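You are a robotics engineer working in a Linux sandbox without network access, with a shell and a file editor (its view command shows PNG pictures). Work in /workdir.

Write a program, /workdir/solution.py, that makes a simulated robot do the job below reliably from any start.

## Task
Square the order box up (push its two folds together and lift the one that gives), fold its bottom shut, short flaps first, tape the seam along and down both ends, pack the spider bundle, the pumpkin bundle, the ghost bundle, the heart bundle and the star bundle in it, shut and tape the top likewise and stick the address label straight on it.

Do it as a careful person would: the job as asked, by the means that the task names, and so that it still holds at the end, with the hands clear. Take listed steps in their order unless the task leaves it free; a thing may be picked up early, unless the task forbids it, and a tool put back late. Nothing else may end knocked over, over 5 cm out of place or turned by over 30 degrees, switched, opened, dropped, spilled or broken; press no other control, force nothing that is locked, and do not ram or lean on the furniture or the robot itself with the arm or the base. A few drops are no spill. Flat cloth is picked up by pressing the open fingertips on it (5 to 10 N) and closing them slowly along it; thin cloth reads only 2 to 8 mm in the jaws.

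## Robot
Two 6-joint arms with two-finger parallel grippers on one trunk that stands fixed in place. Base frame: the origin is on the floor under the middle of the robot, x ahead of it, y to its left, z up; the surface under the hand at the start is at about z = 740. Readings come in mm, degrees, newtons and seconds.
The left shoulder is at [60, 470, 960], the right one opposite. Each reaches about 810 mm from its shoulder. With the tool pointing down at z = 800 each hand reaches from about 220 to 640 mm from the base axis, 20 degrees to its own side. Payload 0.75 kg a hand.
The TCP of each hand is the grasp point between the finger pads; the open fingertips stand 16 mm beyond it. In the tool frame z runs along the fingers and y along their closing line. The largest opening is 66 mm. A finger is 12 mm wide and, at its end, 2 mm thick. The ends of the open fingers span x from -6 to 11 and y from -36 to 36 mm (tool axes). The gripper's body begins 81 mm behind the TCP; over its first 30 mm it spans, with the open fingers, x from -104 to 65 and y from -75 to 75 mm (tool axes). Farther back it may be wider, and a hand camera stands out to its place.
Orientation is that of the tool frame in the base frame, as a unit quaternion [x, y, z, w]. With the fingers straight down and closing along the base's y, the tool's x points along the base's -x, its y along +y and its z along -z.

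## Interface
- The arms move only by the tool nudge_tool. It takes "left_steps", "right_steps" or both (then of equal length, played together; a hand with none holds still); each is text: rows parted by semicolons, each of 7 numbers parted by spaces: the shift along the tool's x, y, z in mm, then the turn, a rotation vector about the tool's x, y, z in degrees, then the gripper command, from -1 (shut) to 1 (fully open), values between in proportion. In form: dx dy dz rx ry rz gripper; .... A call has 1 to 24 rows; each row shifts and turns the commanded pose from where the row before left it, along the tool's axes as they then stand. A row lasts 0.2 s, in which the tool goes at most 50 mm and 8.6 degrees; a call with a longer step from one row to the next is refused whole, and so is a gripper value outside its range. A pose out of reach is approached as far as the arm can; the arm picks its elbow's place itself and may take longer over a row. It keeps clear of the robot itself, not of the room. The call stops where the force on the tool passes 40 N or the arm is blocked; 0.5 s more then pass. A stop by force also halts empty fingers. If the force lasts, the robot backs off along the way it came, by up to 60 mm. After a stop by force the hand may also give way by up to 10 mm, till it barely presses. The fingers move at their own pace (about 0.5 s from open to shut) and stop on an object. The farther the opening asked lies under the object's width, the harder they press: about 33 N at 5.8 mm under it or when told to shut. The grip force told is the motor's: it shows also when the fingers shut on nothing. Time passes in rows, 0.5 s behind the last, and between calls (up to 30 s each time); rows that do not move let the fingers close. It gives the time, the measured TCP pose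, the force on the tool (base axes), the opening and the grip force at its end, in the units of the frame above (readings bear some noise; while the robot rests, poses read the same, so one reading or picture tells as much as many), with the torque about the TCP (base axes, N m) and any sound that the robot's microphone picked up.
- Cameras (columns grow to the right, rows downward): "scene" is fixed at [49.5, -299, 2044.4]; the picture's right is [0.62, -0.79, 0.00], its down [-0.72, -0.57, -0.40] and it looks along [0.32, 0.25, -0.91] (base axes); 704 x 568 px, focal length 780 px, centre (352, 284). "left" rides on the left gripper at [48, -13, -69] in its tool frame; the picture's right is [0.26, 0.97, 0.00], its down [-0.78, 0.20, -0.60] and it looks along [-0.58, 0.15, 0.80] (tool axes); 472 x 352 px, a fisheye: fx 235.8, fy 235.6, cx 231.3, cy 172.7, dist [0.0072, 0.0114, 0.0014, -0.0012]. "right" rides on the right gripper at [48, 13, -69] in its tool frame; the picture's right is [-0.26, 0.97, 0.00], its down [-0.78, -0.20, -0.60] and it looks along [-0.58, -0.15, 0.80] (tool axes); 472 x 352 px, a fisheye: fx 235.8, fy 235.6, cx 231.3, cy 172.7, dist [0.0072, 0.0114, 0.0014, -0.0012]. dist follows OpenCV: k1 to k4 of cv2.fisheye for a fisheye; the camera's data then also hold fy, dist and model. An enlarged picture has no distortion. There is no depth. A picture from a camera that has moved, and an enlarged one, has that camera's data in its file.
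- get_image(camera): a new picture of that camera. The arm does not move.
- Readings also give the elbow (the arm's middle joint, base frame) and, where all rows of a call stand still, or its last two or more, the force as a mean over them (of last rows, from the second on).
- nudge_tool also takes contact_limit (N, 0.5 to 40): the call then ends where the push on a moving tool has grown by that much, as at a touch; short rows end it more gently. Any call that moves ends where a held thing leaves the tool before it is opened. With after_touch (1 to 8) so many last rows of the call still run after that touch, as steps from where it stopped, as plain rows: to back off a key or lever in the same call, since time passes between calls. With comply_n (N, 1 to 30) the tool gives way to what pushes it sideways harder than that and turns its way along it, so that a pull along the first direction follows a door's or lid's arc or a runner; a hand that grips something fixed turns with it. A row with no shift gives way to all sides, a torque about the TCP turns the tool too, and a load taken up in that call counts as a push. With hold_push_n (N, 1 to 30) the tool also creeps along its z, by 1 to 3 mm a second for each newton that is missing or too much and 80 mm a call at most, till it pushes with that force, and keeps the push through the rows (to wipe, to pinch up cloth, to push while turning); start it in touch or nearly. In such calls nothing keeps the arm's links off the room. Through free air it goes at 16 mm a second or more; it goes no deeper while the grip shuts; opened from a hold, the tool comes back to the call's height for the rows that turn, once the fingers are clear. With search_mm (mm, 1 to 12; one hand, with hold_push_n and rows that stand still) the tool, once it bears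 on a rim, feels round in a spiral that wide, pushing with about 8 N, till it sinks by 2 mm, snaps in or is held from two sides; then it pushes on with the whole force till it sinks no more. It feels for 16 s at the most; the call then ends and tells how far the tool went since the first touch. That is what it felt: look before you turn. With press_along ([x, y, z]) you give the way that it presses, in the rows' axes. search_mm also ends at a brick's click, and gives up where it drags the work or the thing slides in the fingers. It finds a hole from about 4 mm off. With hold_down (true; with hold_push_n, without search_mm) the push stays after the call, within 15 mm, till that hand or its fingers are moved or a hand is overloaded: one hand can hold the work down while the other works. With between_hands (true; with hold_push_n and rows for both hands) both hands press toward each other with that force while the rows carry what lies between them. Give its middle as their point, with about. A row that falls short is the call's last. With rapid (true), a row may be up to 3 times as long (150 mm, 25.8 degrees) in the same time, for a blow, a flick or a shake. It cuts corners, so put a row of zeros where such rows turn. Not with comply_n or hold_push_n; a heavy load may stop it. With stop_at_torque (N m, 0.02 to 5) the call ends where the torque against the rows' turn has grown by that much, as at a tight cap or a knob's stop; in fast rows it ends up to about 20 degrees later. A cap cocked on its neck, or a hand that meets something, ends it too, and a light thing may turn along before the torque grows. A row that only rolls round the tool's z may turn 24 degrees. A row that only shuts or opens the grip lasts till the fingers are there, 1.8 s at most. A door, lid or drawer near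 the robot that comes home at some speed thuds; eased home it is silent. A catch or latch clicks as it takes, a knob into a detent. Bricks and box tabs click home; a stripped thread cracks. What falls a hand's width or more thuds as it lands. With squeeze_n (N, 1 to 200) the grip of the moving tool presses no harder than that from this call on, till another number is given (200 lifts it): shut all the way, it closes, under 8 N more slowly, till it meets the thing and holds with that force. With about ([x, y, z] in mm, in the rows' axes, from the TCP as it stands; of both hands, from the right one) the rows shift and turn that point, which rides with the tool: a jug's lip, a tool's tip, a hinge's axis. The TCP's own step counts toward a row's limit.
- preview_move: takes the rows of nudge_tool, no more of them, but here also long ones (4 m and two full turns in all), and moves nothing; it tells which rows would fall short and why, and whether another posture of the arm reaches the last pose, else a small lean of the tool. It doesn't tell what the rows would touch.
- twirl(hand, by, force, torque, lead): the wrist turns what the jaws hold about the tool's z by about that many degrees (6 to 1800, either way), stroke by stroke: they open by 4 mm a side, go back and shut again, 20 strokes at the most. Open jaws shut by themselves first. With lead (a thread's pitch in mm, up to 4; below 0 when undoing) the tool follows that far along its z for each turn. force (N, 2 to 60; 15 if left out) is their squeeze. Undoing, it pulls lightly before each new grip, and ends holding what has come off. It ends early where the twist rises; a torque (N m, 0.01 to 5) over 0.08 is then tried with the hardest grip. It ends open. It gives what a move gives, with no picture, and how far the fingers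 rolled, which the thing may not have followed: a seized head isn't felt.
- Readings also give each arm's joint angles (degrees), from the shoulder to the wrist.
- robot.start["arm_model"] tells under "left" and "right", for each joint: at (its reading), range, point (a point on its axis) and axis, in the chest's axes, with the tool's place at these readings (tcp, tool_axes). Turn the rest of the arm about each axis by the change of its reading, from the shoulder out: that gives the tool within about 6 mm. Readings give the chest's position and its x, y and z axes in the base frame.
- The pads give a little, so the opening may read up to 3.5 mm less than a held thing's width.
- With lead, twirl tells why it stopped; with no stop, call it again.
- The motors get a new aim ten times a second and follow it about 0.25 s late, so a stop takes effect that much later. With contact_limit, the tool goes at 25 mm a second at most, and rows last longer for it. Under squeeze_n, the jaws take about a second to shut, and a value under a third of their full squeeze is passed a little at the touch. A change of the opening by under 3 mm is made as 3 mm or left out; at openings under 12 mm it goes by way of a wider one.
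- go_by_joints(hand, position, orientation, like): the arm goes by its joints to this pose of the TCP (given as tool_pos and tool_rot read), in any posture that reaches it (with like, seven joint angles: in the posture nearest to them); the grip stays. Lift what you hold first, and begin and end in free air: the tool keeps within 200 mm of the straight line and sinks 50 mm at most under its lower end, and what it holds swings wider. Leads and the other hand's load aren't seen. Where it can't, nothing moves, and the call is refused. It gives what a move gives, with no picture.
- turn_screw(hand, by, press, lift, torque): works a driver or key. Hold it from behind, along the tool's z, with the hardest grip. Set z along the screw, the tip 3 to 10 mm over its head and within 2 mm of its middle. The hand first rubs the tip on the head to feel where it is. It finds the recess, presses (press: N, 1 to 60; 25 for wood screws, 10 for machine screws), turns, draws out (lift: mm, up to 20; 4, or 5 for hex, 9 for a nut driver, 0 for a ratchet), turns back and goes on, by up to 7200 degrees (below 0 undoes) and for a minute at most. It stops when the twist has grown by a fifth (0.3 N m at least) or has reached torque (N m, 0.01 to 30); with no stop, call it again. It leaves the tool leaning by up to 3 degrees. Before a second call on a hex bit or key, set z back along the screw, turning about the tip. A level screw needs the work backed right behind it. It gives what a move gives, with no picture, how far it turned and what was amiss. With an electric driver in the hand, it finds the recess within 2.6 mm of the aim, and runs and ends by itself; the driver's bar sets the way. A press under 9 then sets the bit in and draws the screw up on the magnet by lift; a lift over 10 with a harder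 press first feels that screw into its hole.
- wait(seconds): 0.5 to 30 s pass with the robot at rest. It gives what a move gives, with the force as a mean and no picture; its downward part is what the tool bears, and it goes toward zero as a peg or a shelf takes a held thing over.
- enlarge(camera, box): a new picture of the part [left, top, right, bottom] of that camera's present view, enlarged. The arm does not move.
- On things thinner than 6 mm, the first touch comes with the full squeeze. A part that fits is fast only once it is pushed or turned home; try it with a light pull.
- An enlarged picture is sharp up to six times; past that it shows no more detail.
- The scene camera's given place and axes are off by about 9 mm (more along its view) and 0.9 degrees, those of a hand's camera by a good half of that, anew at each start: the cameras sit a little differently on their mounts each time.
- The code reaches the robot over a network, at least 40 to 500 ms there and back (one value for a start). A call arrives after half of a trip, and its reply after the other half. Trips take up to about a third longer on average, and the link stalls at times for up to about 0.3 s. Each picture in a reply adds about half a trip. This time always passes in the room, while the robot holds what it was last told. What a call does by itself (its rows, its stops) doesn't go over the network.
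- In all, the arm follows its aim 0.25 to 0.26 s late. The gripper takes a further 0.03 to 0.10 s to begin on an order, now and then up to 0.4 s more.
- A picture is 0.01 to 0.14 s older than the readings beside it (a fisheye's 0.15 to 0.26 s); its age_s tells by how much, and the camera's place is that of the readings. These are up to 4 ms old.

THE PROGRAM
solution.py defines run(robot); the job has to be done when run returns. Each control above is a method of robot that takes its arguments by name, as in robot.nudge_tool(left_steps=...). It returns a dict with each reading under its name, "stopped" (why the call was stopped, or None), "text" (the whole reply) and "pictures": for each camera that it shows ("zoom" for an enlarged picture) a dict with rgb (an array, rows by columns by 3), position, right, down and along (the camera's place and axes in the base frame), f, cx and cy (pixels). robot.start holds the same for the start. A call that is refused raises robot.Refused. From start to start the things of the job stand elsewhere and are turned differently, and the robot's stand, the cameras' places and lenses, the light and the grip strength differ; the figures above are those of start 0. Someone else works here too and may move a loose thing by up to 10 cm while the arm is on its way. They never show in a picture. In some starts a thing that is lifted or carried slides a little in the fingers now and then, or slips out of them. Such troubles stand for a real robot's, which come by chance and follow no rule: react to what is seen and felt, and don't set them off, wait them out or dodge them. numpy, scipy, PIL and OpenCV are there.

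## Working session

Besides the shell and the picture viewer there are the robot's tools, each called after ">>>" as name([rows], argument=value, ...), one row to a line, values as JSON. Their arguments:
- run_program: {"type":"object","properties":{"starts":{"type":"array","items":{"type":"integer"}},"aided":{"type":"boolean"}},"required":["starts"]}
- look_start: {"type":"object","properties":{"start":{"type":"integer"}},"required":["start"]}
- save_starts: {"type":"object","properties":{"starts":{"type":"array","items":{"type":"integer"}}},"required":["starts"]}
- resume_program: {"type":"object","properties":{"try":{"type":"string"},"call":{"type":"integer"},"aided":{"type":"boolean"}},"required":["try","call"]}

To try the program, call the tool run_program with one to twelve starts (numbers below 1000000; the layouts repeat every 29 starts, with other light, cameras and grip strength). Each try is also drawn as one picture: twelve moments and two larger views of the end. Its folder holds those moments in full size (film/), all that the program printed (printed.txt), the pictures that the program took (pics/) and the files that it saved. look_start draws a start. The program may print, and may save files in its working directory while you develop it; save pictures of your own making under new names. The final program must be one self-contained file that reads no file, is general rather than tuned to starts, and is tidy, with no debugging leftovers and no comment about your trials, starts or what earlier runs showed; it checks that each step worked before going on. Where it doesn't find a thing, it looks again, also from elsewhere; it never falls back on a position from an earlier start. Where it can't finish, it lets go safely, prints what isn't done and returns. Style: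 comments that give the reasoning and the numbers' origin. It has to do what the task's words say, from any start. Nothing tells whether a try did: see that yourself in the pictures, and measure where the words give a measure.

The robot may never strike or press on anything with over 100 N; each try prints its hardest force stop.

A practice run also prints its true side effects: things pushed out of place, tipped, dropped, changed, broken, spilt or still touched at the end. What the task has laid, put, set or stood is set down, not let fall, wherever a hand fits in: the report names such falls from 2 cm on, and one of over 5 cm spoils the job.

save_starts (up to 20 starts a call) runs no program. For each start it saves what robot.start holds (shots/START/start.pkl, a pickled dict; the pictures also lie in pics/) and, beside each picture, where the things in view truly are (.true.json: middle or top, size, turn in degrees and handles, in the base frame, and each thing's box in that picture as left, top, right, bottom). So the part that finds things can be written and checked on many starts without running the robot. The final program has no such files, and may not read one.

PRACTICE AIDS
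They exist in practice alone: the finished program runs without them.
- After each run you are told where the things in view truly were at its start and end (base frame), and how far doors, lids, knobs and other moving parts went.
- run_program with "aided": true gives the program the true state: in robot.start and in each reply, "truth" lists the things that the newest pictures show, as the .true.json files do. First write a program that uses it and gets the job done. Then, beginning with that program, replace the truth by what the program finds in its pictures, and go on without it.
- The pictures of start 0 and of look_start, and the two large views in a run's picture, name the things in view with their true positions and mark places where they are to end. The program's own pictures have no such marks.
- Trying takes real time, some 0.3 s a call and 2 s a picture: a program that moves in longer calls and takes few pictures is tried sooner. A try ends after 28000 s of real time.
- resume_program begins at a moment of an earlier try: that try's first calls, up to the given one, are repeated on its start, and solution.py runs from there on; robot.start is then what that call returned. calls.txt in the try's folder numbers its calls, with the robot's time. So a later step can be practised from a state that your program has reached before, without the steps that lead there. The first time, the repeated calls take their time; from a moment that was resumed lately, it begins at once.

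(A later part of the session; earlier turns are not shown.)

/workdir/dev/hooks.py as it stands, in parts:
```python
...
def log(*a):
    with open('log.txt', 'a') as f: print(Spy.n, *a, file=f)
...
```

```bash
cd /workdir; cat dev/rolls.py; grep -E " roll \(|roller|gunfit|^[0-9]+ tape |heard" runs/079_start30/log.txt | cut -c1-210 | head -70
```

```text
import re,sys,glob
run=sys.argv[1]
for f in sorted(glob.glob(f'/workdir/runs/{run}_start*/log.txt')):
    name=f.split('start')[1].split('/')[0]
    if len(sys.argv)>2 and name not in sys.argv[2:]: continue
    out=[];w=None
    for line in open(f):
        line=line.replace('np.float64','')
        m=re.search(r' w (\d+)',line)
        if m and ' r [' in line: w=m.group(1)
        if 'place choose_taping' in line:
            if out: print(name,' '.join(out))
            out=['\n  @'+re.search(r'\[([^]]*)\]',line).group(1).replace('.','').replace('  ',' ')+'\n  ']
        if '!! heard' in line:
            out.append('!'+''.join(x.strip()[0] for x in line.split('heard:')[1].split(',')))
        m=re.search(r' roll \((.*?)\)\) \[(.*?)\].*true \[(.*?)\]',line)
        if m:
            a=[float(x) for x in re.findall(r'-?[\d.]+',m.group(1))]; e=[float(x) for x in m.group(2).split()]; t=[float(x) for x in m.group(3).split()]
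            if a[0]<-130 and a[1]>15: out.append('\n  ')
            if a[0]<-150 and a[1]>-40: continue
            out.append('(%d,%d)[%.0f %.0f %.0f|%+.0f %+.0f]w%s'%(a[0],a[1],*t,t[0]-e[0],t[2]-e[2],w))
        if ' tape [' in line: out.append('\n   T'+re.sub(r'[ .]+',' ',line.split(' tape ')[1].strip()))
    if out: print(name,' '.join(out))
211 gunfit False 179 0.54 [-5.8  0.3 -3.4  0.1  0.5 -0.5]
212 roller [97.6 -1.8 34.4] tw -0.1/0.0 sw 0.1 dw 0.0 true [101.4  -3.1  32.7] boxoff [2.8 8.7 0.3]
215 gunfit False 198 0.53 [ 0.5 -0.6 -0.1 -0.4 -0.1 -0.2]
216 roller [100.4  -1.   25.2] tw -0.5/0.0 sw -0.3 dw 0.0 true [105.6  -4.2  24.6] boxoff [2.8 8.7 0.3]
219 roll (135.5, -50, -6, (0, 0)) [135.7  -1.5 -51. ] [-0.1  1.   0.7] 0 tw -0.2/0.0 sw 0.3 dw 0.0 true [140.4  -1.1 -52. ] boxoff [2.8 8.7 0.3]
223 roll (125.5, -52, 0, (-4, 0)) [124.5  -0.2 -48.1] [-1.8 10.   3.2] 0 tw -13.2/-13.0 sw -2.3 dw 2.4 true [128.9 -10.8 -49.4] boxoff [2.8 8.7 0.3]
224   !! heard: rip
225 roll (125.5, -28, 0, (-4, 0)) [124.3   1.3 -29.5] [-0.6  9.1  4.2] 0 tw -14.0/-13.0 sw -3.1 dw 2.4 true [130.5 -12.1 -31.4] boxoff [2.8 8.7 0.3]
226   !! heard: rip
227 roll (125.5, -6, 0, (-4, 0)) [124.2   1.2  -5.5] [0.6 8.3 3.8] 0 tw -13.2/-13.0 sw -2.6 dw 2.4 true [128.4 -10.8  -6.3] boxoff [2.8 8.7 0.3]
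231 roll (127.5, 28, 8, (0, 0)) [127.    0.5  27.4] [1.6 0.1 5. ] 0 tw -1.5/-4.5 sw -1.7 dw 0.0 true [124.2  -7.3  24.1] boxoff [2.3 9.5 0.3]
233 roll (95, 28, 8, (0, 0)) [94.3 -1.6 28.9] [2.1 1.3 4.4] 0 tw -2.0/-4.5 sw -0.9 dw 0.0 true [93.  -7.5 25. ] boxoff [2.3 9.5 0.3]
235 gunfit False 179 0.51 [ 2.2  0.4 -0.8 -0.6  1.1  1.7]
236 roller [88.4 -6.6 28.2] tw -2.0/-4.5 sw -0.9 dw 0.0 true [93.  -7.5 25. ] boxoff [2.3 9.5 0.3]
237   !! heard: rip
240 roll (92, 12.0, 8, (0, -7)) [92.4 -1.5 12.8] [ 3.7 10.3  4.4] 1 tw 0.3/-4.5 sw -3.2 dw -0.1 true [91.1 -8.2 11.1] boxoff [2.3 9.5 0.3]
241   !! heard: rip
242 roll (54, 12.0, 8, (0, -7)) [56.5 -2.1 13.1] [ 2.  11.7  4.4] 1 tw 0.3/-4.5 sw -3.7 dw -0.1 true [ 54.8 -11.3  11.3] boxoff [2.3 9.5 0.3]
243   !! heard: rip
247   !! heard: rip
248 roll (14, 12.0, 8, (0, -7)) [13.5  0.1 12.7] [ 2.3 11.6  4.4] 1 tw 0.7/-4.5 sw -4.8 dw -0.1 true [ 9.4 -8.3 11.7] boxoff [3.7 4.8 0.3]
249   !! heard: rip
250 roll (-26, 12.0, 12, (0, -7)) [-25.9  -2.2  13.4] [ 2.2 13.1  4.4] 1 tw 0.5/-4.5 sw -5.2 dw -0.1 true [-29.4 -11.1  12.4] boxoff [3.7 4.8 0.3]
251   !! heard: rip
252 roll (-64, 12.0, 18, (0, -7)) [-61.1   1.   12.8] [ 0.2 12.5  4.4] 1 tw -0.2/-4.5 sw -5.1 dw -0.1 true [-62.   -9.1  12.5] boxoff [3.1 5.6 0.3]
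253   !! heard: rip, rip
255 roll (-98, 12.0, 26, (0, -7)) [-100.4    1.1   13.6] [2.1 9.2 4.4] 1 tw -1.7/-4.5 sw -4.4 dw -0.1 true [-96.8  -7.4  11.2] boxoff [3.1 5.6 0.3]
258 roll (-104, 30, 42, (0, 0)) [-104.8   -0.5   25.8] [6.9 5.6 7.5] 0 tw 0.0/-4.5 sw -4.0 dw -0.1 true [-103.7   -6.    22.3] boxoff [3.1 5.6 0.3]
260 roll (-139.5, 22, 62, (0, 0)) [-137.5   -0.3   22.7] [5.4 5.8 7. ] 0 tw 0.7/0.0 sw -3.9 dw -0.1 true [-129.1   -7.    24.9] boxoff [3.1 5.6 0.3]
262 gunfit False 71 0.42 [ 3.4 -0.2  2.7  0.6  1.   1.6]
263 roller [-134.9   -3.1   19.2] tw -0.1/0.0 sw -4.0 dw -0.1 true [-127.7   -7.8   26.8] boxoff [3.1 5.6 0.3]
265 roll (-139.5, -22, 64, (0, 0)) [-139.3    0.3  -25.8] [5.3 5.6 9.6] 0 tw 0.7/0.0 sw -4.1 dw -0.1 true [-132.7   -3.2  -19.7] boxoff [3.1 5.6 0.3]
268 roll (-125.5, -24, 64, (0, 0)) [-125.8    0.8  -25.5] [ 6.2  3.9 14.1] 0 tw 2.3/0.0 sw -4.1 dw 0.1 true [-121.9   -3.   -22.7] boxoff [3.1 5.6 0.3]
269   !! heard: rip
273 roll (-125.5, -24, 58, (4.5, 0)) [-126.5   -1.7  -21.1] [-18.4  12.1   1.8] 0 tw 13.0/11.0 sw -7.8 dw 3.0 true [-123.7  -19.1  -18. ] boxoff [3.1 5.6 0.3]
275 roll (-125.5, -39, 58, (4.5, 0)) [-131.1    2.   -36.3] [-18.4  10.7  -0.1] 0 tw 10.2/11.0 sw -4.9 dw 1.7 true [-121.4   -6.5  -29.1] boxoff [3.1 5.6 1.3]
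277 roll (-125.5, -54, 58, (4.5, 0)) [-132.4    1.6  -52.9] [-17.4   9.7  -0.9] 0 tw 10.4/11.0 sw -4.4 dw 1.5 true [-122.4   -5.3  -44.5] boxoff [3.1 5.6 0.3]
281 roll (-125.5, -54, 42, (3, 0)) [-136.     0.   -55.2] [-10.9  10.2   7.4] 0 tw 9.7/11.0 sw -4.0 dw 1.3 true [-122.2   -5.9  -48.5] boxoff [2.6 6.4 0.3]
282   !! heard: snap
284 roll (-125.5, -54, 28, (3, 0)) [-141.     1.5  -52. ] [-8.1  8.3  4.1] 0 tw 11.1/11.0 sw -5.9 dw 1.7 true [-130.3  -11.3  -48.5] boxoff [3.4 7.  0.3]
288 roll (-155.5, -50, 30, (0, 0)) [-157.6   -1.   -52. ] [7.9 5.9 6.2] 0 tw 7.9/4.5 sw -5.3 dw 0.8 true [-153.5  -10.4  -52.7] boxoff [2.6 6.4 0.3]
290 roll (-225.5, -10, 20, (0, 0)) [-224.4   -0.7   -7.3] [7.1 6.3 4.2] 0 tw 7.2/4.5 sw -4.6 dw 0.8 true [-219.3   -7.    -7.1] boxoff [2.6 6.4 0.3]
292 roll (-195.5, 70, 8, (0, 0)) [-192.5    0.8   72.1] [5.  5.8 2.8] 0 tw 7.6/4.5 sw -4.9 dw 0.6 true [-188.6   -6.9   72. ] boxoff [2.6 6.4 0.3]
305 tape [8. 9. 9. 4.]
305 tape [4. 4. 4. 4.]
305 tape [-0.  0. -0. -0.]
305 tape [4. 4. 1. 0.]
305 tape [8. 7. 8. 8. 8. 8. 8. 8. 9. 9. 9.]
329 tape [ 0.  1.  0.  0. -0.  0.  2.  1.  0.  0. -0.]
675 gunfit True 402 0.71 [-0.3 -1.   1.6 -0.1  0.3  0. ]
676 roller [102.6  -0.5  33.6] tw -0.2/0.0 sw 0.2 dw 0.0 true [104.8   0.9  33.6] boxoff [ 4.9  6.1 -1.2]
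679 gunfit True 415 0.70 [ 1.  -0.2  0.5  0.1 -0.1 -0.1]
680 roller [101.7   0.6  22.6] tw -0.3/0.0 sw 0.2 dw 0.0 true [103.7   0.9  24.6] boxoff [ 4.9  6.1 -1.2]
683 roll (135.5, -50, -6, (0, 0)) [135.4   0.6 -49.3] [ 0.1 -0.4 -0.5] 0 tw -0.4/0.0 sw 0.0 dw 0.0 true [137.4   1.2 -47.2] boxoff [ 4.9  6.1 -1.2]
684   !! heard: rip
685   !! heard: rip
686 roll (125.5, -52, 0, (-4, 0)) [123.6  -1.7 -50.9] [0.5 6.2 4. ] 0 tw -13.6/-13.0 sw -2.6 dw 2.3 true [127.4 -11.7 -49.6] boxoff [ 4.9  6.1 -1.2]
687   !! heard: snap, rip
689 roll (125.5, -28, 0, (-4, 0)) [121.9  -0.3 -28. ] [4.2 7.3 7.6] 0 tw -13.4/-13.0 sw -2.2 dw 2.5 true [126.9  -8.  -27.2] boxoff [ 4.1  5.4 -1.2]
690   !! heard: rip
691 roll (125.5, -6, 0, (-4, 0)) [121.8   1.1  -8.6] [6.1 6.6 9.4] 0 tw -13.3/-13.0 sw -2.6 dw 2.5 true [126.2  -8.   -7.8] boxoff [ 4.1  5.4 -1.2]
695 roll (127.5, 28, 8, (0, 0)) [127.6   1.7  28.2] [ 4.3 -0.   6.4] 0 tw -4.8/-4.5 sw 0.9 dw 0.3 true [132.3   3.3  26.7] boxoff [ 3.5  6.2 -1.2]
697 roll (95, 28, 8, (0, 0)) [96.  -0.2 29.3] [3.6 0.1 5.5] 0 tw -2.7/-4.5 sw 0.9 dw 0.1 true [95.5  2.5 27.8] boxoff [ 3.5  6.2 -1.2]
699 gunfit False 278 0.59 [ 1.3 -0.1  0.3 -0.7 -0.2  0.3]
700 roller [93.8 -0.3 28.2] tw -2.5/-4.5 sw 0.9 dw 0.1 true [94.9  2.7 27.9] boxoff [ 3.5  6.2 -1.2]
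701   !! heard: rip
704 roll (92, 12.0, 8, (0, -7)) [92.4 -1.8 10.2] [ 1.6 11.8  5.5] -2 tw -0.2/-4.5 sw -2.2 dw -0.1 true [87.6 -8.1 11.3] boxoff [ 3.5  6.2 -1.2]
705   !! heard: rip
706 roll (54, 12.0, 8, (0, -7)) [56.4 -0.  10.3] [-0.  11.8  5.5] -2 tw 0.7/-4.5 sw -2.5 dw -0.1 true [49.  -6.3 11.5] boxoff [ 3.5  6.2 -1.2]
711   !! heard: rip
```

```bash
cd /workdir; cat > dev/rolls.py <<'EOF'
import re,sys,glob
run=sys.argv[1]
for f in sorted(glob.glob(f'/workdir/runs/{run}_start*/log.txt')):
    name=f.split('start')[1].split('/')[0]
    if len(sys.argv)>2 and name not in sys.argv[2:]: continue
    out=[];T=[]
    for line in open(f):
        line=line.replace('np.float64','')
        if 'place choose_taping' in line:
            if out: print(name,' '.join(out))
            out=['@'+line.split()[0]+' '+re.search(r'\[([^]]*)\]',line).group(1).replace('.','').replace('  ',' ')+'\n  ']
        if '!! heard' in line:
            out.append('!'+''.join(x.strip()[0] for x in line.split('heard:')[1].split(',')))
        m=re.search(r' roll \((.*?)\)\) \[(.*?)\].*tw (\S+)/.* dw (\S+) true \[(.*?)\]',line)
        if m:
            a=[float(x) for x in re.findall(r'-?[\d.]+',m.group(1))]; e=[float(x) for x in m.group(2).split()]; t=[float(x) for x in m.group(5).split()]
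            if a[0]<-130 and 15<a[1]<30: out.append('\n  ')
            if a[0]<-150 or (a[3]==0 and a[4]==0 and a[1]>0): continue
            if a[4]: out.append('[%.0f %.0f %.0f]'%tuple(t))
            else: out.append('[%.0f %.0f %.0f t%.0f]'%(*t,float(m.group(3))))
        if ' tape [' in line: out.append(('\n   T' if not out or out[-1][-1]!='T' else '')+re.sub(r'[ .]+',' ',line.split(' tape ')[1].strip()).replace('-0','0')+'T')
    if out: print(name,' '.join(out))
EOF
python3 dev/rolls.py 079 43 55 48 37
```

```text
37 @192  375 -150 -28
   [130 -2 -47 t0] !r [127 -13 -49 t-13] !r [128 -12 -26 t-13] [128 -11 -5 t-12] !sr [77 -6 12] !r [43 -8 11] !r [1 -11 12] !rr [-40 -10 12] !rr [-73 -11 12] !r [-104 -10 12] 
   [-140 -4 -25 t1] [-123 -4 -27 t0] [-122 -16 -25 t12] [-122 -15 -41 t12] [-122 -15 -56 t11] [-124 -11 -57 t11] !s [-131 -12 -53 t10] 
   T[ 0 0 0 0 ]T [0 4 5 5 ]T [0 0 0 0 ]T [ 5 5 2 0 ]T [8 8 8 7 7 6 7 6 6 6 1 ]T
37 @341  374 -1469 -264
   [130 -5 -54 t0] [130 -17 -55 t-14] [131 -11 -31 t-13] [130 -12 -9 t-13] !r [78 -8 11] !r [39 -8 12] !r !r [-0 -9 12] !r [-42 -10 12] !rr [-76 -10 12] !r [-107 -10 11] 
   [-140 -0 -31 t2] [-126 3 -34 t2] !r [-123 -13 -26 t11] [-123 -12 -44 t11] [-123 -11 -59 t11] [-122 -6 -57 t11] !s [-134 -9 -54 t11] 
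   T[9 9 9 8 ]T [0 4 5 5 ]T [ 0 0 0 0 ]T [ 4 5 2 0 ]T [8 8 7 7 7 7 6 6 6 5 1 ]T [ 1 1 0 0 0 1 0 0 -1 0 0 ]T
37 @779  415 -150 -28
   [127 -1 -52 t0] !r !srsr [128 -11 -53 t-15] [125 -7 -29 t-12] [125 -5 -5 t-12] !sr [74 -1 11] !r [34 -4 11] !r [-5 -2 11] !r [-44 -4 12] !rr [-78 -6 11] !r [-128 1 -15] 
   [-143 -8 -26 t7] [-128 -11 -34 t7] [-126 -32 -20 t14] [-126 -21 -32 t11] [-125 -22 -46 t10] [-126 -20 -50 t11] !s [-130 -26 -49 t10] 
   T[ 0 0 0 0 ]T [0 0 0 5 ]T [0 2 5 5 ]T [6 7 7 7 ]T [8 8 8 7 7 7 7 7 7 6 1 ]T
37 @929  415 -150 -28
   [128 -0 -48 t-1] !r [127 -9 -53 t-14] [126 -8 -27 t-12] [129 -6 -10 t-13] !sr [77 1 11] !r [33 -4 12] !r [-3 -3 11] !r [-46 -2 11] !rr [-79 -4 11] !r [-124 1 -12] 
   [-144 -13 -31 t6] [-126 -11 -31 t6] [-126 -30 -22 t13] [-125 -31 -35 t12] [-125 -22 -48 t11] [-126 -16 -52 t11] !s [-130 -21 -51 t10] 
   T[ 0 0 0 0 ]T [0 0 0 5 ]T [0 2 5 5 ]T [6 6 7 8 ]T [8 8 8 7 7 7 7 7 7 6 0 ]T
37 @1065  415 -150 -28
   [126 -3 -51 t0] !r [128 -10 -54 t-14] [128 -10 -34 t-14] [126 -9 -10 t-12] !sr [73 -1 11] !r [38 -3 11] !r !r [-3 -3 11] !r [-43 -1 11] !rr [-78 1 11] !r [-126 5 -15] 
   [-145 14 -29 t8] [-126 8 -31 t6] !r [-126 -21 -21 t12] [-126 -18 -31 t10] [-126 -16 -48 t10] [-125 -15 -49 t10] !s [-130 -7 -50 t10] 
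   T[7 6 6 4 ]T [0 0 0 5 ]T [0 2 5 5 ]T [6 7 7 7 ]T [8 8 8 7 7 7 7 7 7 6 0 ]T
43 @176  395 -110 -35
   [137 -5 -53 t0] [129 -10 -56 t-12] !r [129 -10 -31 t-12] !r [129 -8 -9 t-12] !r [91 -7 12] !r !r [54 -6 12] !r [13 -5 12] !r [-24 -4 11] !rr [-61 -3 11] !rr [-98 -2 11] 
   [-131 -8 -22 t1] [-122 -6 -27 t3] [-124 -25 -21 t12] [-124 -28 -36 t12] [-125 -28 -52 t12] [-124 -27 -56 t12] !s [-127 -25 -50 t11] 
   T[0 0 0 0 ]T [5 4 4 4 ]T [ 0 0 0 0 ]T [3 4 2 0 ]T [8 7 7 7 7 7 7 7 7 6 6 ]T
43 @317  397 -1061 -335
   [132 3 -54 t0] [128 -10 -53 t-13] !r [128 -11 -35 t-13] !r [128 -10 -7 t-14] !r !r [89 -6 12] !r [51 -7 12] !r [6 -5 11] !rr [-37 -6 12] !r [-70 -2 11] !rr !s [-122 3 -18] 
   [-134 5 -27 t3] [-122 5 -27 t3] [-126 -25 -20 t12] [-130 -42 -38 t13] [-129 -41 -53 t12] [-130 -39 -53 t12] [-136 -38 -48 t11] 
   T[0 0 0 0 ]T [4 4 5 4 ]T [0 0 0 0 ]T [5 4 2 0 ]T [8 7 6 7 6 6 7 7 7 6 6 ]T
43 @447  3956 -1096 -335
   [130 -1 -54 t-0] [128 -11 -54 t-13] !r [128 -11 -33 t-13] !r [128 -12 -11 t-13] !r !r [89 -6 11] !r [51 -8 12] !r [8 -6 11] !r [-32 -5 12] !r [-69 -2 11] !rr [-105 1 11] 
   [-141 -3 -28 t-0] [-124 -2 -30 t1] [-123 -20 -29 t11] [-126 -35 -45 t12] [-128 -42 -61 t12] !s [-130 -35 -53 t11] [-135 -33 -48 t10] 
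   T[0 0 0 0 ]T [4 5 5 4 ]T [0 0 0 0 ]T [4 4 2 0 ]T [8 7 7 7 7 7 7 7 7 6 6 ]T
48 @173 3413 -963 -378
   [138 -3 -57 t-1] [128 -14 -56 t-13] !r [128 -12 -34 t-14] !r [128 -12 -15 t-14] !r [93 -6 12] !r !r [52 -5 12] !r [9 -9 12] !r [-27 -6 11] !r [-66 -10 12] !rr [-94 -8 11] 
   [-139 10 -26 t2] [-125 11 -31 t2] !r [-123 -7 -27 t11] [-123 -6 -44 t12] [-123 -5 -60 t12] [-122 -3 -62 t10] !s [-131 -2 -55 t10] 
   T[9 9 9 8 ]T [5 4 4 4 ]T [0 0 0 0 ]T [4 4 3 0 ]T [8 8 8 8 8 8 7 8 8 8 8 ]T [0 1 0 0 0 0 1 0 1 0 0 ]T
48 @589  385 -120 -42
   [138 1 -46 t-1] !r !r [126 -12 -51 t-14] [128 -10 -30 t-14] [128 -6 -6 t-13] !sr [87 -6 12] !r [51 -5 12] !r [11 -7 12] !r [-32 -5 11] !r [-66 -9 12] !rr [-97 -11 11] 
   [-138 2 -22 t1] [-124 3 -28 t3] !r [-125 -14 -24 t12] [-124 -6 -35 t10] [-124 -4 -52 t9] [-124 -6 -53 t9] !s [-130 -2 -52 t10] 
   T[7 7 6 4 ]T [1 0 1 4 ]T [0 3 6 6 ]T [6 6 5 5 ]T [9 9 8 8 8 8 8 8 8 8 2 ]T
48 @740  3823 -1178 -422
   [133 -0 -50 t-0] !r !r [126 -9 -52 t-14] [127 -8 -27 t-13] [129 -4 -10 t-13] !sr [86 -7 12] !r [47 -6 12] !r [7 -3 12] !r [-32 -7 11] !r [-69 -10 12] !rr [-98 -14 12] 
   [-137 -1 -23 t0] [-124 -0 -31 t2] !r [-126 -14 -26 t13] [-124 -6 -40 t10] [-126 -3 -57 t11] [-124 -5 -59 t10] !s [-131 0 -54 t10] 
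   T[7 6 6 5 ]T [0 1 0 4 ]T [0 2 6 5 ]T [6 6 5 5 ]T [9 9 8 8 8 8 8 8 8 8 1 ]T
48 @876  3823 -1176 -421
   [136 1 -46 t-1] !r !r [126 -8 -53 t-14] [127 -6 -31 t-14] [128 -3 -7 t-13] !sr [89 -1 11] !r [51 -4 12] !r [9 -2 12] !r [-31 -2 12] !rr [-67 -2 12] !rr [-92 -9 11] 
   [-137 -1 -24 t1] [-126 3 -26 t4] !r [-128 -20 -27 t14] [-125 -12 -37 t11] !sr [-124 -7 -57 t11] !r [-125 -5 -53 t11] !s [-132 -4 -55 t11] 
   T[6 6 6 5 ]T [1 1 1 4 ]T [6 5 5 5 ]T [6 6 5 5 ]T [8 9 8 8 8 8 8 8 8 8 1 ]T
55 @178  340 -1105 -394
   
   T[0 0 0 0 ]T [0 0 0 0 ]T [ 0 0 0 0 ]T [ 0 0 0 0 ]T [0 1 1 1 4 4 5 2 1 1 1 ]T
55 @227  3384 -1059 -386
   [139 -4 -52 t-1] [129 -15 -54 t-13] !r [128 -14 -31 t-13] !r [129 -13 -6 t-13] !r [92 -12 12] !r [59 -9 12] !rr [18 -8 12] !r [-24 -8 12] !r [-64 -7 12] !rr [-95 -9 12] 
   [-129 -7 -20 t0] [-123 -6 -26 t3] [-126 -24 -19 t13] [-124 -25 -33 t12] [-125 -23 -49 t13] [-123 -20 -48 t11] !s [-126 -23 -51 t10] 
   T[ 0 0 0 0 ]T [4 4 4 4 ]T [0 0 0 0 ]T [4 4 2 0 ]T [7 7 7 7 7 7 7 7 8 8 8 ]T
55 @356  3377 -1067 -383
   [138 -2 -51 t-0] [129 -16 -53 t-13] [128 -18 -30 t-13] [129 -18 -5 t-14] !r [91 -10 12] !r [56 -9 12] !r !r [16 -6 12] !r [-28 -7 11] !r [-67 -7 11] !rr [-97 -12 12] 
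   [-133 -12 -15 t-0] [-124 -10 -24 t2] [-126 -27 -18 t13] [-124 -29 -34 t12] [-124 -28 -47 t12] [-123 -24 -51 t11] !s [-127 -23 -50 t10] 
   T[0 0 0 0 ]T [5 4 4 4 ]T [0 0 0 0 ]T [4 4 2 0 ]T [7 7 7 7 7 7 7 7 8 8 8 ]T
```

```bash
cd /workdir; grep -n "ROLLER\b\|ROLLER =" src/4_things.py | head; sed -n '/^# The tape gun/,/^GUN_BALLS/p' src/4_things.py | head -40; awk '$1>=270 && $1<=300' runs/079_start43/log.txt | grep -v "fit " | sed 's/np.float64//g' | cut -c1-200
```

```text
24:ROLLER, ROLLER_RADIUS = np.array([235.0, -33.5, 0.0]), 12.0
26:                 + [(ROLLER, spin(2, deg), (11.5, 5, 24)) for deg in (0, 45, 90, 135)] + [([202.7, 2.7, 0], spin(2, -61.7), (47, 0.5, 24))])
270 tape_left_end/roll r [172  74 999] err [ -7.6   2.3 -14. ] F [-1  0 -7] w 22 q [100  38  69 -71  84  32]
271 roll (-125.5, -24, 64, (0, 0)) [-126.2    0.3  -25.9] [11.3  3.4 18.8] 0 tw 3.3/0.0 sw 0.5 dw 0.0 true [-121.9   -5.7  -26.9] boxoff [-6.1  5.4  0.3]
272 tape_left_end/roll r [ 176   65 1016] err [-12.4   0.9 -11.8] F [-8 14 -5] w 23 q [ 99  33  71 -67  81  23]
273 tape_left_end/roll r [ 182   66 1020] err [-9.6  0.3 -7.9] F [-6  0 -5] w 24 q [ 99  33  70 -67  81  22]
274 roll (-125.5, -24, 58, (4.5, 0)) [-128.3   -0.6  -20.6] [11.3  7.  16.5] 0 tw 12.4/11.0 sw -4.0 dw 1.9 true [-124.3  -25.4  -21.1] boxoff [-5.3  6.   0.3]
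275 tape_left_end/roll r [ 182   67 1007] err [-8.7  0.1 -4.4] F [-7  6 -2] w 24 q [ 99  34  72 -68  80  24]
276 tape_left_end/roll r [ 182   67 1004] err [-7.  -0.9 -3.8] F [-6 -2 -4] w 24 q [ 99  34  72 -68  80  24]
277 roll (-125.5, -39, 58, (4.5, 0)) [-127.3   -0.1  -36. ] [ 6.9  7.  10.9] 0 tw 11.9/11.0 sw -4.5 dw 2.2 true [-123.5  -27.7  -36. ] boxoff [-4.5  6.5  0.3]
278 tape_left_end/roll r [181  68 986] err [-6.3 -1.2 -4. ] F [-7  5  0] w 24 q [ 99  36  72 -68  80  26]
279 roll (-125.5, -54, 58, (4.5, 0)) [-127.7   -0.8  -51.9] [4.8 7.5 9.4] 0 tw 12.2/11.0 sw -4.3 dw 2.2 true [-124.9  -28.3  -52.1] boxoff [-4.5  6.5  0.3]
280 tape_left_end/roll r [ 215   49 1015] err [ -4.1   0.8 -10.7] F [-4  9 -4] w 24 q [ 92  25  79 -58  70  25]
281 roll (-125.5, -54, 42, (3, 0)) [-127.4    1.1  -56.5] [ 2.1  6.7 11.2] 0 tw 12.1/11.0 sw -4.8 dw 2.2 true [-123.6  -27.4  -56.3] boxoff [-4.5  6.5  0.3]
282   !! heard: snap
282 tape_left_end/roll r [ 245   27 1045] err [-6.6  1.9 -5.4] F [-4  8 -2] w 24 q [ 85  15  84 -46  60  21]
283 tape_left_end/roll r [ 242   27 1043] err [-6.3  1.1 -3.8] F [-4  6  2] w 24 q [ 85  15  85 -47  60  22]
284 roll (-125.5, -54, 28, (3, 0)) [-134.8    1.   -50.7] [-2.1  5.   5.4] 0 tw 10.7/11.0 sw -4.2 dw 1.9 true [-127.4  -25.4  -50.5] boxoff [-4.5  6.5  0.3]
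285 tape_left_end/roll r [ 214   48 1046] err [-4.   1.3 -1.4] F [-1 -6 -6] w 22 q [ 90  19  79 -48  65  30]
286 tape_left_end/roll r [ 219   43 1039] err [-4.6  3.3 -7.2] F [ 0  7 -4] w 22 q [ 89  18  80 -49  64  30]
287 tape_left_end/roll r [ 221   41 1042] err [-5.4  2.9 -7.1] F [ 0  7 -4] w 22 q [ 89  18  81 -48  64  30]
288 roll (-155.5, -50, 30, (0, 0)) [-157.    -0.6  -51.3] [9.9 2.8 8.2] 0 tw 8.0/4.5 sw -2.9 dw 0.7 true [-157.4  -19.6  -55.1] boxoff [-4.5  6.5  0.3]
289 tape_left_end/roll r [ 191   60 1099] err [-5.7  0.9 -1.8] F [ 0 -7 -7] w 22 q [ 90  18  67 -38  70  25]
290 tape_left_end/roll r [ 190   61 1094] err [-6.5  0.9 -2.2] F [ 0  1 -2] w 22 q [ 90  18  68 -38  69  26]
291 roll (-225.5, -10, 20, (0, 0)) [-227.6   -0.4   -9.1] [10.9  3.9  3.5] 0 tw 6.9/4.5 sw -3.2 dw 0.3 true [-226.5  -20.6  -11.4] boxoff [-4.5  6.5  0.3]
292 tape_left_end/roll r [ 253   23 1177] err [-4.4  3.8 -3.2] F [ 0  0 -8] w 22 q [ 77  12  59 -21  73  11]
293 roll (-195.5, 70, 8, (0, 0)) [-193.1    2.5   70.6] [9.2 2.2 3.1] 0 tw 6.6/4.5 sw -3.3 dw 0.3 true [-191.1  -18.2   68.7] boxoff [-4.5  6.5  0.3]
294 tape_seam/tape_left_end l [419 -54 963] err [-0.3  1.2 -6.3] F [-3  3 -3] w 66 q [45 47 40 31 76 92]
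294 -- take_gun
294 -- saved take_gun
295 put_gun_back/lay_down r [ 516 -468 1025] err [0.6 4.1 0.1] F [-1  0 -4] w 22 q [   1   19   67    0   92 -170]
296 lay_down/settle r [ 515 -473 1023] err [-0.9 -0.4 -1.7] F [-3  0 -3] w 22 q [   0   20   67    0   93 -171]
297 put_gun_back/lay_down r [ 519 -474  912] err [ 3.  -2.   2.5] F [ 0  0 -1] w 22 q [   0   22   84    0   72 -171]
299 put_gun_back/lay_down r [ 457 -464  751] err [ 6.6 -1.9  5.6] F [0 0 1] w 22 q [   2   29  110    0   39 -169]
300 lay_down/grip r [ 457 -464  750] err [ 6.7 -1.4  4.5] F [-1  0  1] w 54 q [   2   29  110    0   38 -170]
```

```bash
cd /workdir; cat > dev/sw.py <<'EOF'
import re,sys,glob,numpy as np
run=sys.argv[1]
for f in sorted(glob.glob(f'/workdir/runs/{run}_start*/log.txt')):
    name=f.split('start')[1].split('/')[0]; out=[];T=[]
    for line in open(f):
        line=line.replace('np.float64','')
        if 'place choose_taping' in line:
            if out: print(name,' '.join(out))
            out=['%4s'%line.split()[0]]
        m=re.search(r' roll \((.*?)\)\) \[(.*?)\].*tw (\S+)/.* sw (\S+) dw (\S+) true \[(.*?)\]',line)
        if m:
            a=[float(x) for x in re.findall(r'-?[\d.]+',m.group(1))]; t=[float(x) for x in m.group(6).split()]
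            k=(round(a[0]),a[1],a[2])
            if k in ((136,-50,-6),(126,-52,0),(126,-6,0),(95,28,8),(92,12,8),(-26,12,12),(-98,12,26),(-126,-24,64),(-126,-24,58),(-126,-54,58)): out.append('%3.0f/%4.1f'%(t[1],float(m.group(4)))+(' |' if k in((126,-6,0),(-98,12,26)) else ''))
        if ' tape [' in line and len(out)<18: 
            v=[float(x) for x in re.findall(r'-?[\d.]+',line.split(' tape ')[1].replace('nan','9'))]
            out.append(''.join('#' if x>1.5 else '.' for x in v))
    if out: print(name,' '.join(out))
EOF
python3 dev/sw.py 079; grep -m3 -n "heard" -r runs/079_start30/calls.txt | cut -c1-200
```

```text
30  176  -1/ 0.3 -11/-2.3 -11/-2.6 |  -8/-0.9  -8/-3.2 -11/-5.2  -7/-4.4 |  -3/-4.1 -19/-7.8  -5/-4.4 #### #### .... ##.. ########### ......#....
30  652   1/ 0.0 -12/-2.6  -8/-2.6 |   2/ 0.9  -8/-2.2  -6/-2.6 -11/-4.4 |  15/-3.9  -7/-9.8 -10/-10.2 #### #### .### #### ###########
31  173  -4/ 0.8 -11/-0.4 -11/-1.0 |  -2/ 1.7  -6/ 1.8  -1/ 0.9   0/ 1.8 |   9/ 0.9 -10/-4.1 -13/-4.6 #### #### .... ###. ########### #....#.....
31  585  -2/ 0.3 -14/-2.2  -8/-1.7 |   2/ 1.9  -6/-1.0  -8/-1.1  -4/-1.3 |   4/-1.4 -15/-6.7 -15/-6.7 #... #### .### #### ###########
31  733   0/ 1.6  -7/-0.2  -8/-0.4 |   3/ 2.8  -3/ 0.3  -4/ 0.2   2/ 1.2 |  11/ 1.0 -15/-5.9 -16/-6.1 #### #### .### #### ###########
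32  178  -4/ 0.3 -12/-2.4 -13/-3.2 |  -7/-1.3  -9/-2.8  -7/-3.8  -5/-4.1 |   7/-4.2 -14/-8.9 -15/-8.9 #### #### .... ##.. ########### .#.....#...
32  610  -0/ 0.2 -11/-2.4 -14/-3.3 |  -4/-1.2  -8/-2.9  -5/-2.8   0/-2.4 |   5/-2.1 -16/-7.7 -21/-9.1 #... #### .### #### ###########
32  757   1/-0.9 -14/-4.0 -15/-4.6 |  -7/-1.5  -7/-3.6  -6/-4.3  -3/-4.5 |   3/-3.5 -22/-10.3 -42/-15.9 #... #### .### #### ###########
32  887   1/-0.3 -10/-3.7 -13/-4.3 |  -2/-0.9  -3/-3.0  -4/-4.0  -4/-4.4 |   1/-3.8 -16/-8.5 -27/-11.6 #### #### .### #### ###########
34  177  -6/ 5.4 -19/ 3.0 -20/ 2.7 | -19/ 3.1 -20/-0.8 -42/-0.5 .... .### .... ##.. ...........
34  284  -4/ 1.3 -10/-0.3  -9/-0.3 |   1/ 3.5  -7/ 2.3  -9/ 0.6  -7/ 1.2 |  -4/ 2.1 -18/-1.8 -18/-1.4 .... #### .... ###. ###########
34  436  -6/-0.2 -12/-2.0 -10/-1.6 |  -1/ 1.4  -7/ 0.8  -6/-1.6  -5/-1.5 |   1/-1.3 -16/-4.9 -15/-5.0 #### #### .... ###. ########### .######....
34  920   1/ 2.1  -5/ 1.5  -7/ 0.6 |   5/ 3.4   1/ 4.0  -2/ 2.5  -4/ 2.2 |  -5/ 2.6 -19/-1.7 -17/-1.4 #### #### .### #### ###########
36  258  -1/-6.7  -6/-7.7  -7/-8.1 |  10/-2.5  -5/-2.9  -1/-2.6  -4/-3.2 |  -2/-3.7 -16/-7.5 -15/-7.2 #### .### .... ###. ########### ...........
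36  749   2/ 3.0 -11/ 0.5 -11/ 0.2 |   0/ 3.3  -2/ 1.9  -5/ 1.8  -4/ 2.1 |   3/ 2.9  -5/ 1.1 -12/-1.5 #### #### #### #### ###########
37  192  -2/ 0.9 -13/-2.0 -11/-1.5 |  -6/-0.4  -6/-1.4 -10/-2.2 -10/-3.0 |  -4/-2.9 -16/-5.7 -15/-5.8 .... .### .... ###. ##########.
37  341  -5/ 0.4 -17/-2.9 -12/-1.1 |   4/ 2.5  -8/ 0.5 -10/-0.2 -10/-0.5 |   3/-0.0 -13/-3.7 -11/-3.5 #### .### .... ###. ##########. ...........
37  779  -1/ 1.7 -11/-1.2  -5/ 0.8 |  11/ 4.5  -1/ 4.3  -4/ 2.4   1/ 1.3 | -11/ 2.6 -32/-2.4 -22/ 0.1 .... ...# .### #### ##########.
37  929  -0/ 0.2  -9/-2.0  -6/-1.0 |  10/ 3.2   1/ 2.5  -2/ 0.8   1/ 0.9 | -11/ 1.0 -30/-4.1 -22/-1.8 .... ...# .### #### ##########.
37 1065  -3/ 0.8 -10/-1.5  -9/-0.7 |   6/ 3.1  -1/ 2.2  -1/ 2.2   5/ 1.5 |   8/ 2.0 -21/-4.8 -16/-3.1 #### ...# .### #### ##########.
38  186   2/-1.5 -12/-6.4  -4/-3.6 |  -2/-2.4  -4/-4.0 -15/-7.5   6/-2.9 |   8/-3.0 -41/-16.0 -41/-16.0 .### #### .... .... ......#####
38  338  -4/ 3.4 -13/ 0.1 -14/ 0.2 |   2/ 5.1  -3/ 4.4  -3/ 2.5   0/ 2.0 |  11/ 2.2  -7/-1.5  -9/-1.6 #### #### ###. ##.. ########### .......#...
38  792   5/-3.3  -3/-5.2  -2/-5.2 |   5/-3.2   2/-3.8   7/-3.5   6/-4.8 |  12/-5.3 -42/-19.2 -44/-19.8 #### #### #### #### ###########
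40  171  -2/ 0.6 -10/-1.0 -12/-1.0 |   4/ 3.0  -6/ 2.4   2/ 1.6  -1/ 1.0 |  11/-1.1 -16/-7.2 -15/-6.6 #### #### .... ##.. ########### .......#...
40  589   4/-1.1 -10/-3.8  -9/-3.9 |   4/ 0.0  -3/-2.5  -5/-3.6  -8/-4.5 |  22/-2.1 -25/-14.2 -29/-14.2 #### #### .### #### ###########
41  172  -3/ 0.1 -13/-2.6 -11/-2.8 |   3/ 1.3  -8/-0.2  -7/-1.9 -12/-3.8 |   8/-1.9 -26/-10.1 -26/-10.4 .### ##.. .... .... ###########
41  313  -2/-1.0 -12/-3.5 -12/-3.5 |  -9/-1.1  -9/-2.3  -5/-3.7  -5/-3.5 |   8/-3.2 -12/-8.6 -12/-8.9 #### #### .... ##.. ########### #.#........
41  772  -1/-2.0 -11/-4.1 -15/-4.7 |  -2/-0.8  -8/-2.9  -2/-2.2   2/-1.1 |   8/-1.3 -35/-12.3 -32/-11.9 #### #### .### #### ###########
43  176  -5/-0.1 -10/-1.3  -8/-1.1 |   3/ 2.1  -7/ 1.1  -4/ 0.9  -2/ 0.7 |  -6/ 0.5 -25/-4.0 -28/-4.3 .... #### .... ###. ###########
43  317   3/-1.3 -10/-3.9 -10/-4.3 |  -5/-2.5  -6/-3.9  -6/-5.8   3/-4.6 |   5/-3.6 -25/-10.6 -41/-14.7 .... #### .... ###. ###########
43  447  -1/-1.6 -11/-3.9 -12/-4.2 |  -1/-1.6  -6/-3.3  -5/-3.3   1/-1.7 |  -2/-2.0 -20/-7.3 -42/-13.1 .... #### .... ###. ###########
48  173  -3/ 2.0 -14/-0.4 -12/-0.4 |   4/ 4.3  -6/ 3.0  -6/ 1.3  -8/ 2.0 |  11/ 2.7  -7/-1.6  -5/-1.3 #### #### .... ###. ########### ...........
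48  589   1/ 0.2 -12/-3.1  -6/-1.8 |   2/ 1.1  -6/-1.1  -5/-1.8 -11/-2.2 |   3/-0.9 -14/-5.0  -4/-2.2 #### ...# .### #### ###########
48  740  -0/ 0.5  -9/-2.4  -4/-1.1 |   3/ 1.6  -7/-1.4  -7/-1.6 -14/-2.9 |  -0/-1.6 -14/-5.6  -3/-2.0 #### ...# .### #### ##########.
48  876   1/ 0.2  -8/-2.1  -3/-0.5 |   7/ 2.2  -1/ 1.5  -2/ 0.6  -9/-0.2 |   3/ 1.7 -20/-3.6  -7/ 0.3 #### ...# #### #### ##########.
55  178 .... .... .... .... ....####...
55  227  -4/ 4.1 -15/ 1.8 -13/ 1.5 |  -2/ 4.9 -12/ 2.7  -8/ 1.7  -9/ 1.3 |  -6/ 1.1 -24/-3.5 -23/-3.0 .... #### .... ###. ###########
55  356  -2/ 6.4 -16/ 3.3 -18/ 2.7 | -10/ 4.1 -10/ 2.7  -7/ 1.6 -12/ 1.5 | -10/ 1.5 -27/-2.8 -28/-2.8 .... #### .... ###. ###########
```

```bash
cd /workdir; sed -n 1,62p src/4_things.py; grep -n "def choose_taping" -A28 src/7_plan.py
```

```text
# ---------------------------------------------------------------- the things on the table

def block(low, high):
    low, high = np.array(low, float), np.array(high, float)
    return (low + high) / 2, np.eye(3), (high - low) / 2


def standing(x, y, size, turns=(0,)):
    """Cuboids on the table, about (x, y) in a thing's own axes. Several turned ones make a drum."""
    return [(np.array([x, y, TABLE + size[2] / 2]), spin(2, deg), np.array(size) / 2) for deg in turns]


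# Sizes as measured in the pictures, each in the thing's own level axes.
FLAT_BOX = Solids.of(standing(HALF_WIDE, 0, (370, 240, 12)))
BOARD = Solids.of(standing(0, 0, (190, 280, 13)))
BUNDLE_ZONE = Solids.of(standing(0, 0, (160, 256, 44)))
# The gun lies on its side, x from the handle to the roller. It is placed by the middle of its handle.
HANDLE = Solids.of([block((-60, -11, TABLE + 14), (60, 11, TABLE + 44))])
HUB = Solids.of(standing(129, 25.5, (72, 30, 57), (0, 45, 90, 135)))
GUN = HANDLE.plus(Solids.of(standing(129, 25.5, (100, 42, 58), (0, 45, 90, 135)) + standing(205, -20, (85, 55, 58))
                            + standing(65, 15, (50, 50, 58))))
GUN_MIDDLE = 29.0       # the height of the handle's middle and of the tape's
# From the handle's middle: the roller, the orange parts (roll, roller and the tape between them), and balls round all.
ROLLER, ROLLER_RADIUS = np.array([235.0, -33.5, 0.0]), 12.0
TAPE = Solids.of([([129.5, 26.5, 0], spin(2, deg), (53, 10.5, 24)) for deg in np.arange(0, 180, 22.5)]
                 + [(ROLLER, spin(2, deg), (11.5, 5, 24)) for deg in (0, 45, 90, 135)] + [([202.7, 2.7, 0], spin(2, -61.7), (47, 0.5, 24))])
GUN_BALLS = np.array([[-45, 0, 0, 20], [0, 0, 0, 20], [45, 0, 0, 24], [129, 25.5, 0, 61], [190, -10, 0, 45], [225, -25, 0, 38]], float)
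# The label lies on its feeder, x along it from the end that overhangs.
LABEL_HEIGHT = TABLE + 75
LABEL = Solids.of([block((-50, -31, LABEL_HEIGHT - 0.4), (50, 31, LABEL_HEIGHT + 0.4))])
HELD_LABEL = Solids.of([block((-14, -31, -0.4), (86, 31, 0.4))])       # from the fingertips that pinch it
FEEDER = Solids.of(standing(33, 0, (118, 120, 75)))

BOARD_TOP, BUNDLE_HEIGHT = TABLE + 13, 31.0


class Bundle(NamedTuple):
    name: str
    closing: float      # the way in which it is narrow enough for the fingers: 0 along its paper band, 90 across
    length: float       # at right angles to that
    flat: float         # how far off its middle, across the band, its sides are parallel or notched
    slot: tuple         # its place in the box: column along the long walls, and far (1) or near (-1) row
    half: tuple         # the right half of its top's outline, as x, y, x, y ...
    only_right: tuple = ()

    @property
    def outline(self):
        half = np.reshape(self.half, (-1, 2))
        return np.vstack([np.reshape(self.half[:-4] + self.only_right + self.half[-4:], (-1, 2)), half[::-1] * [-1, 1]])


BUNDLES = (
    Bundle('spider', 90, 80, 0, (0, 1), (12, -27, 18, -19, 41, -19, 41, -2, 30, 2, 20, 1, 19, 3, 26, 9, 38, 7, 38, 10, 30, 15,
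                                         18, 9, 13, 14, 18, 20, 28, 22, 26, 26, 16, 25, 9, 15)),
    Bundle('pumpkin', 0, 62, -8, (1, 1), (14, -30, 15, -25, 28, -18, 28, -2, 23, 9, 16, 16, 5, 18, 2, 30), (21, 20, 21, 26, 16, 23, 7, 23)),
    Bundle('ghost', 0, 65, -8, (-1, 1), (0, -25, 10, -32, 19, -25, 27, -30, 28, -3, 25, -1, 20, 19, 13, 28, 4, 32)),
    Bundle('heart', 90, 61, 0, (1, -1), (0, -27, 4, -20, 23, -20, 23, -3, 29, 4, 30, 14, 24, 23, 16, 26, 9, 25, 0, 17)),
    Bundle('star', 0, 54, -7, (-1, -1), (0, -20, 18, -27, 17, -19, 21, -18, 21, -2, 29, 7, 10, 12, 0, 27)))

PLATE = block((-300, -900, 0), (172, 900, 838))         # the robot's own
FAR_SIDE = block((650, -200, 0), (1500, 1200, 1010))    # where the instruction cards stand
# On long ways the arms also keep above all that lies on the table, which is under 80 mm high.
84:    def choose_taping(self):
85-        """Where to tape. The right hand's reach to the left end, with the gun laid back, is what limits it."""
86-        def ease_at(place, near):
87-            top = Site.of(place, self.top.c[2])
88-            points = (150, 30), (140, -52, -6), (-135, 10, 66), (-135, -52, 66), (-215, -10, 20)
89-            gun = [('right', with_roller(top, HANGING, *point)) for point in points]
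90-            hands = [('left', beside_seam(top, 0)), ('left', across_seam(top, 0)), *at_corners(top.moved(-35 * Z), out=20).items()]
91-            return min(self.ease(gun, near, gun_balls(HANGING)), self.ease(hands, near))
92-
93-        return self.best_place(ease_at, [375, -110, -28], range(325, 436, 10), range(-180, -49, 10), range(-49, -6, 7), stay=True)
94-
95-    def choose_packing(self, stay=False):
96-        """Only the left hand reaches the board, and only the right one gets into the box at all the leans needed.
97-        So the box needs a place on the right, and beside it a spot where the bundles change hands. Gives both."""
98-        near, upright = self.neighbours(), Box.upright()
99-
100-        def box_score(place):
101-            room = self.room_for_box(place, near)
102-            poses = [*by_short_flaps(Site.of(place, TABLE + 91)).items()]
103-            poses += [('right', in_slot(place, bundle).moved(up * Z)) for bundle in BUNDLES for up in (0, 190)]
104-            return min(room, self.ease(poses)) if room > -10 else room - 50
105-
106-        def at_spot(hand, spot, flip=0):
107-            return hand, at_bundle(Site.of(spot + [0, 0, flip], TABLE + BUNDLE_HEIGHT), PACKING_LEAN)
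108-
109-        spots = []
110-        for spot in grid(range(300, 461, 20), range(-120, 81, 20), range(0, 360, 30)):
111-            room = min(near.distance(np.array([*spot[:2], TABLE + 5])) - 48, spot[0] - self.table_edge - 50)
112-            poses = [at_spot('right', spot), max((at_spot('left', spot, flip) for flip in (0, 180)), key=lambda pose: self.ease([pose]))]
```

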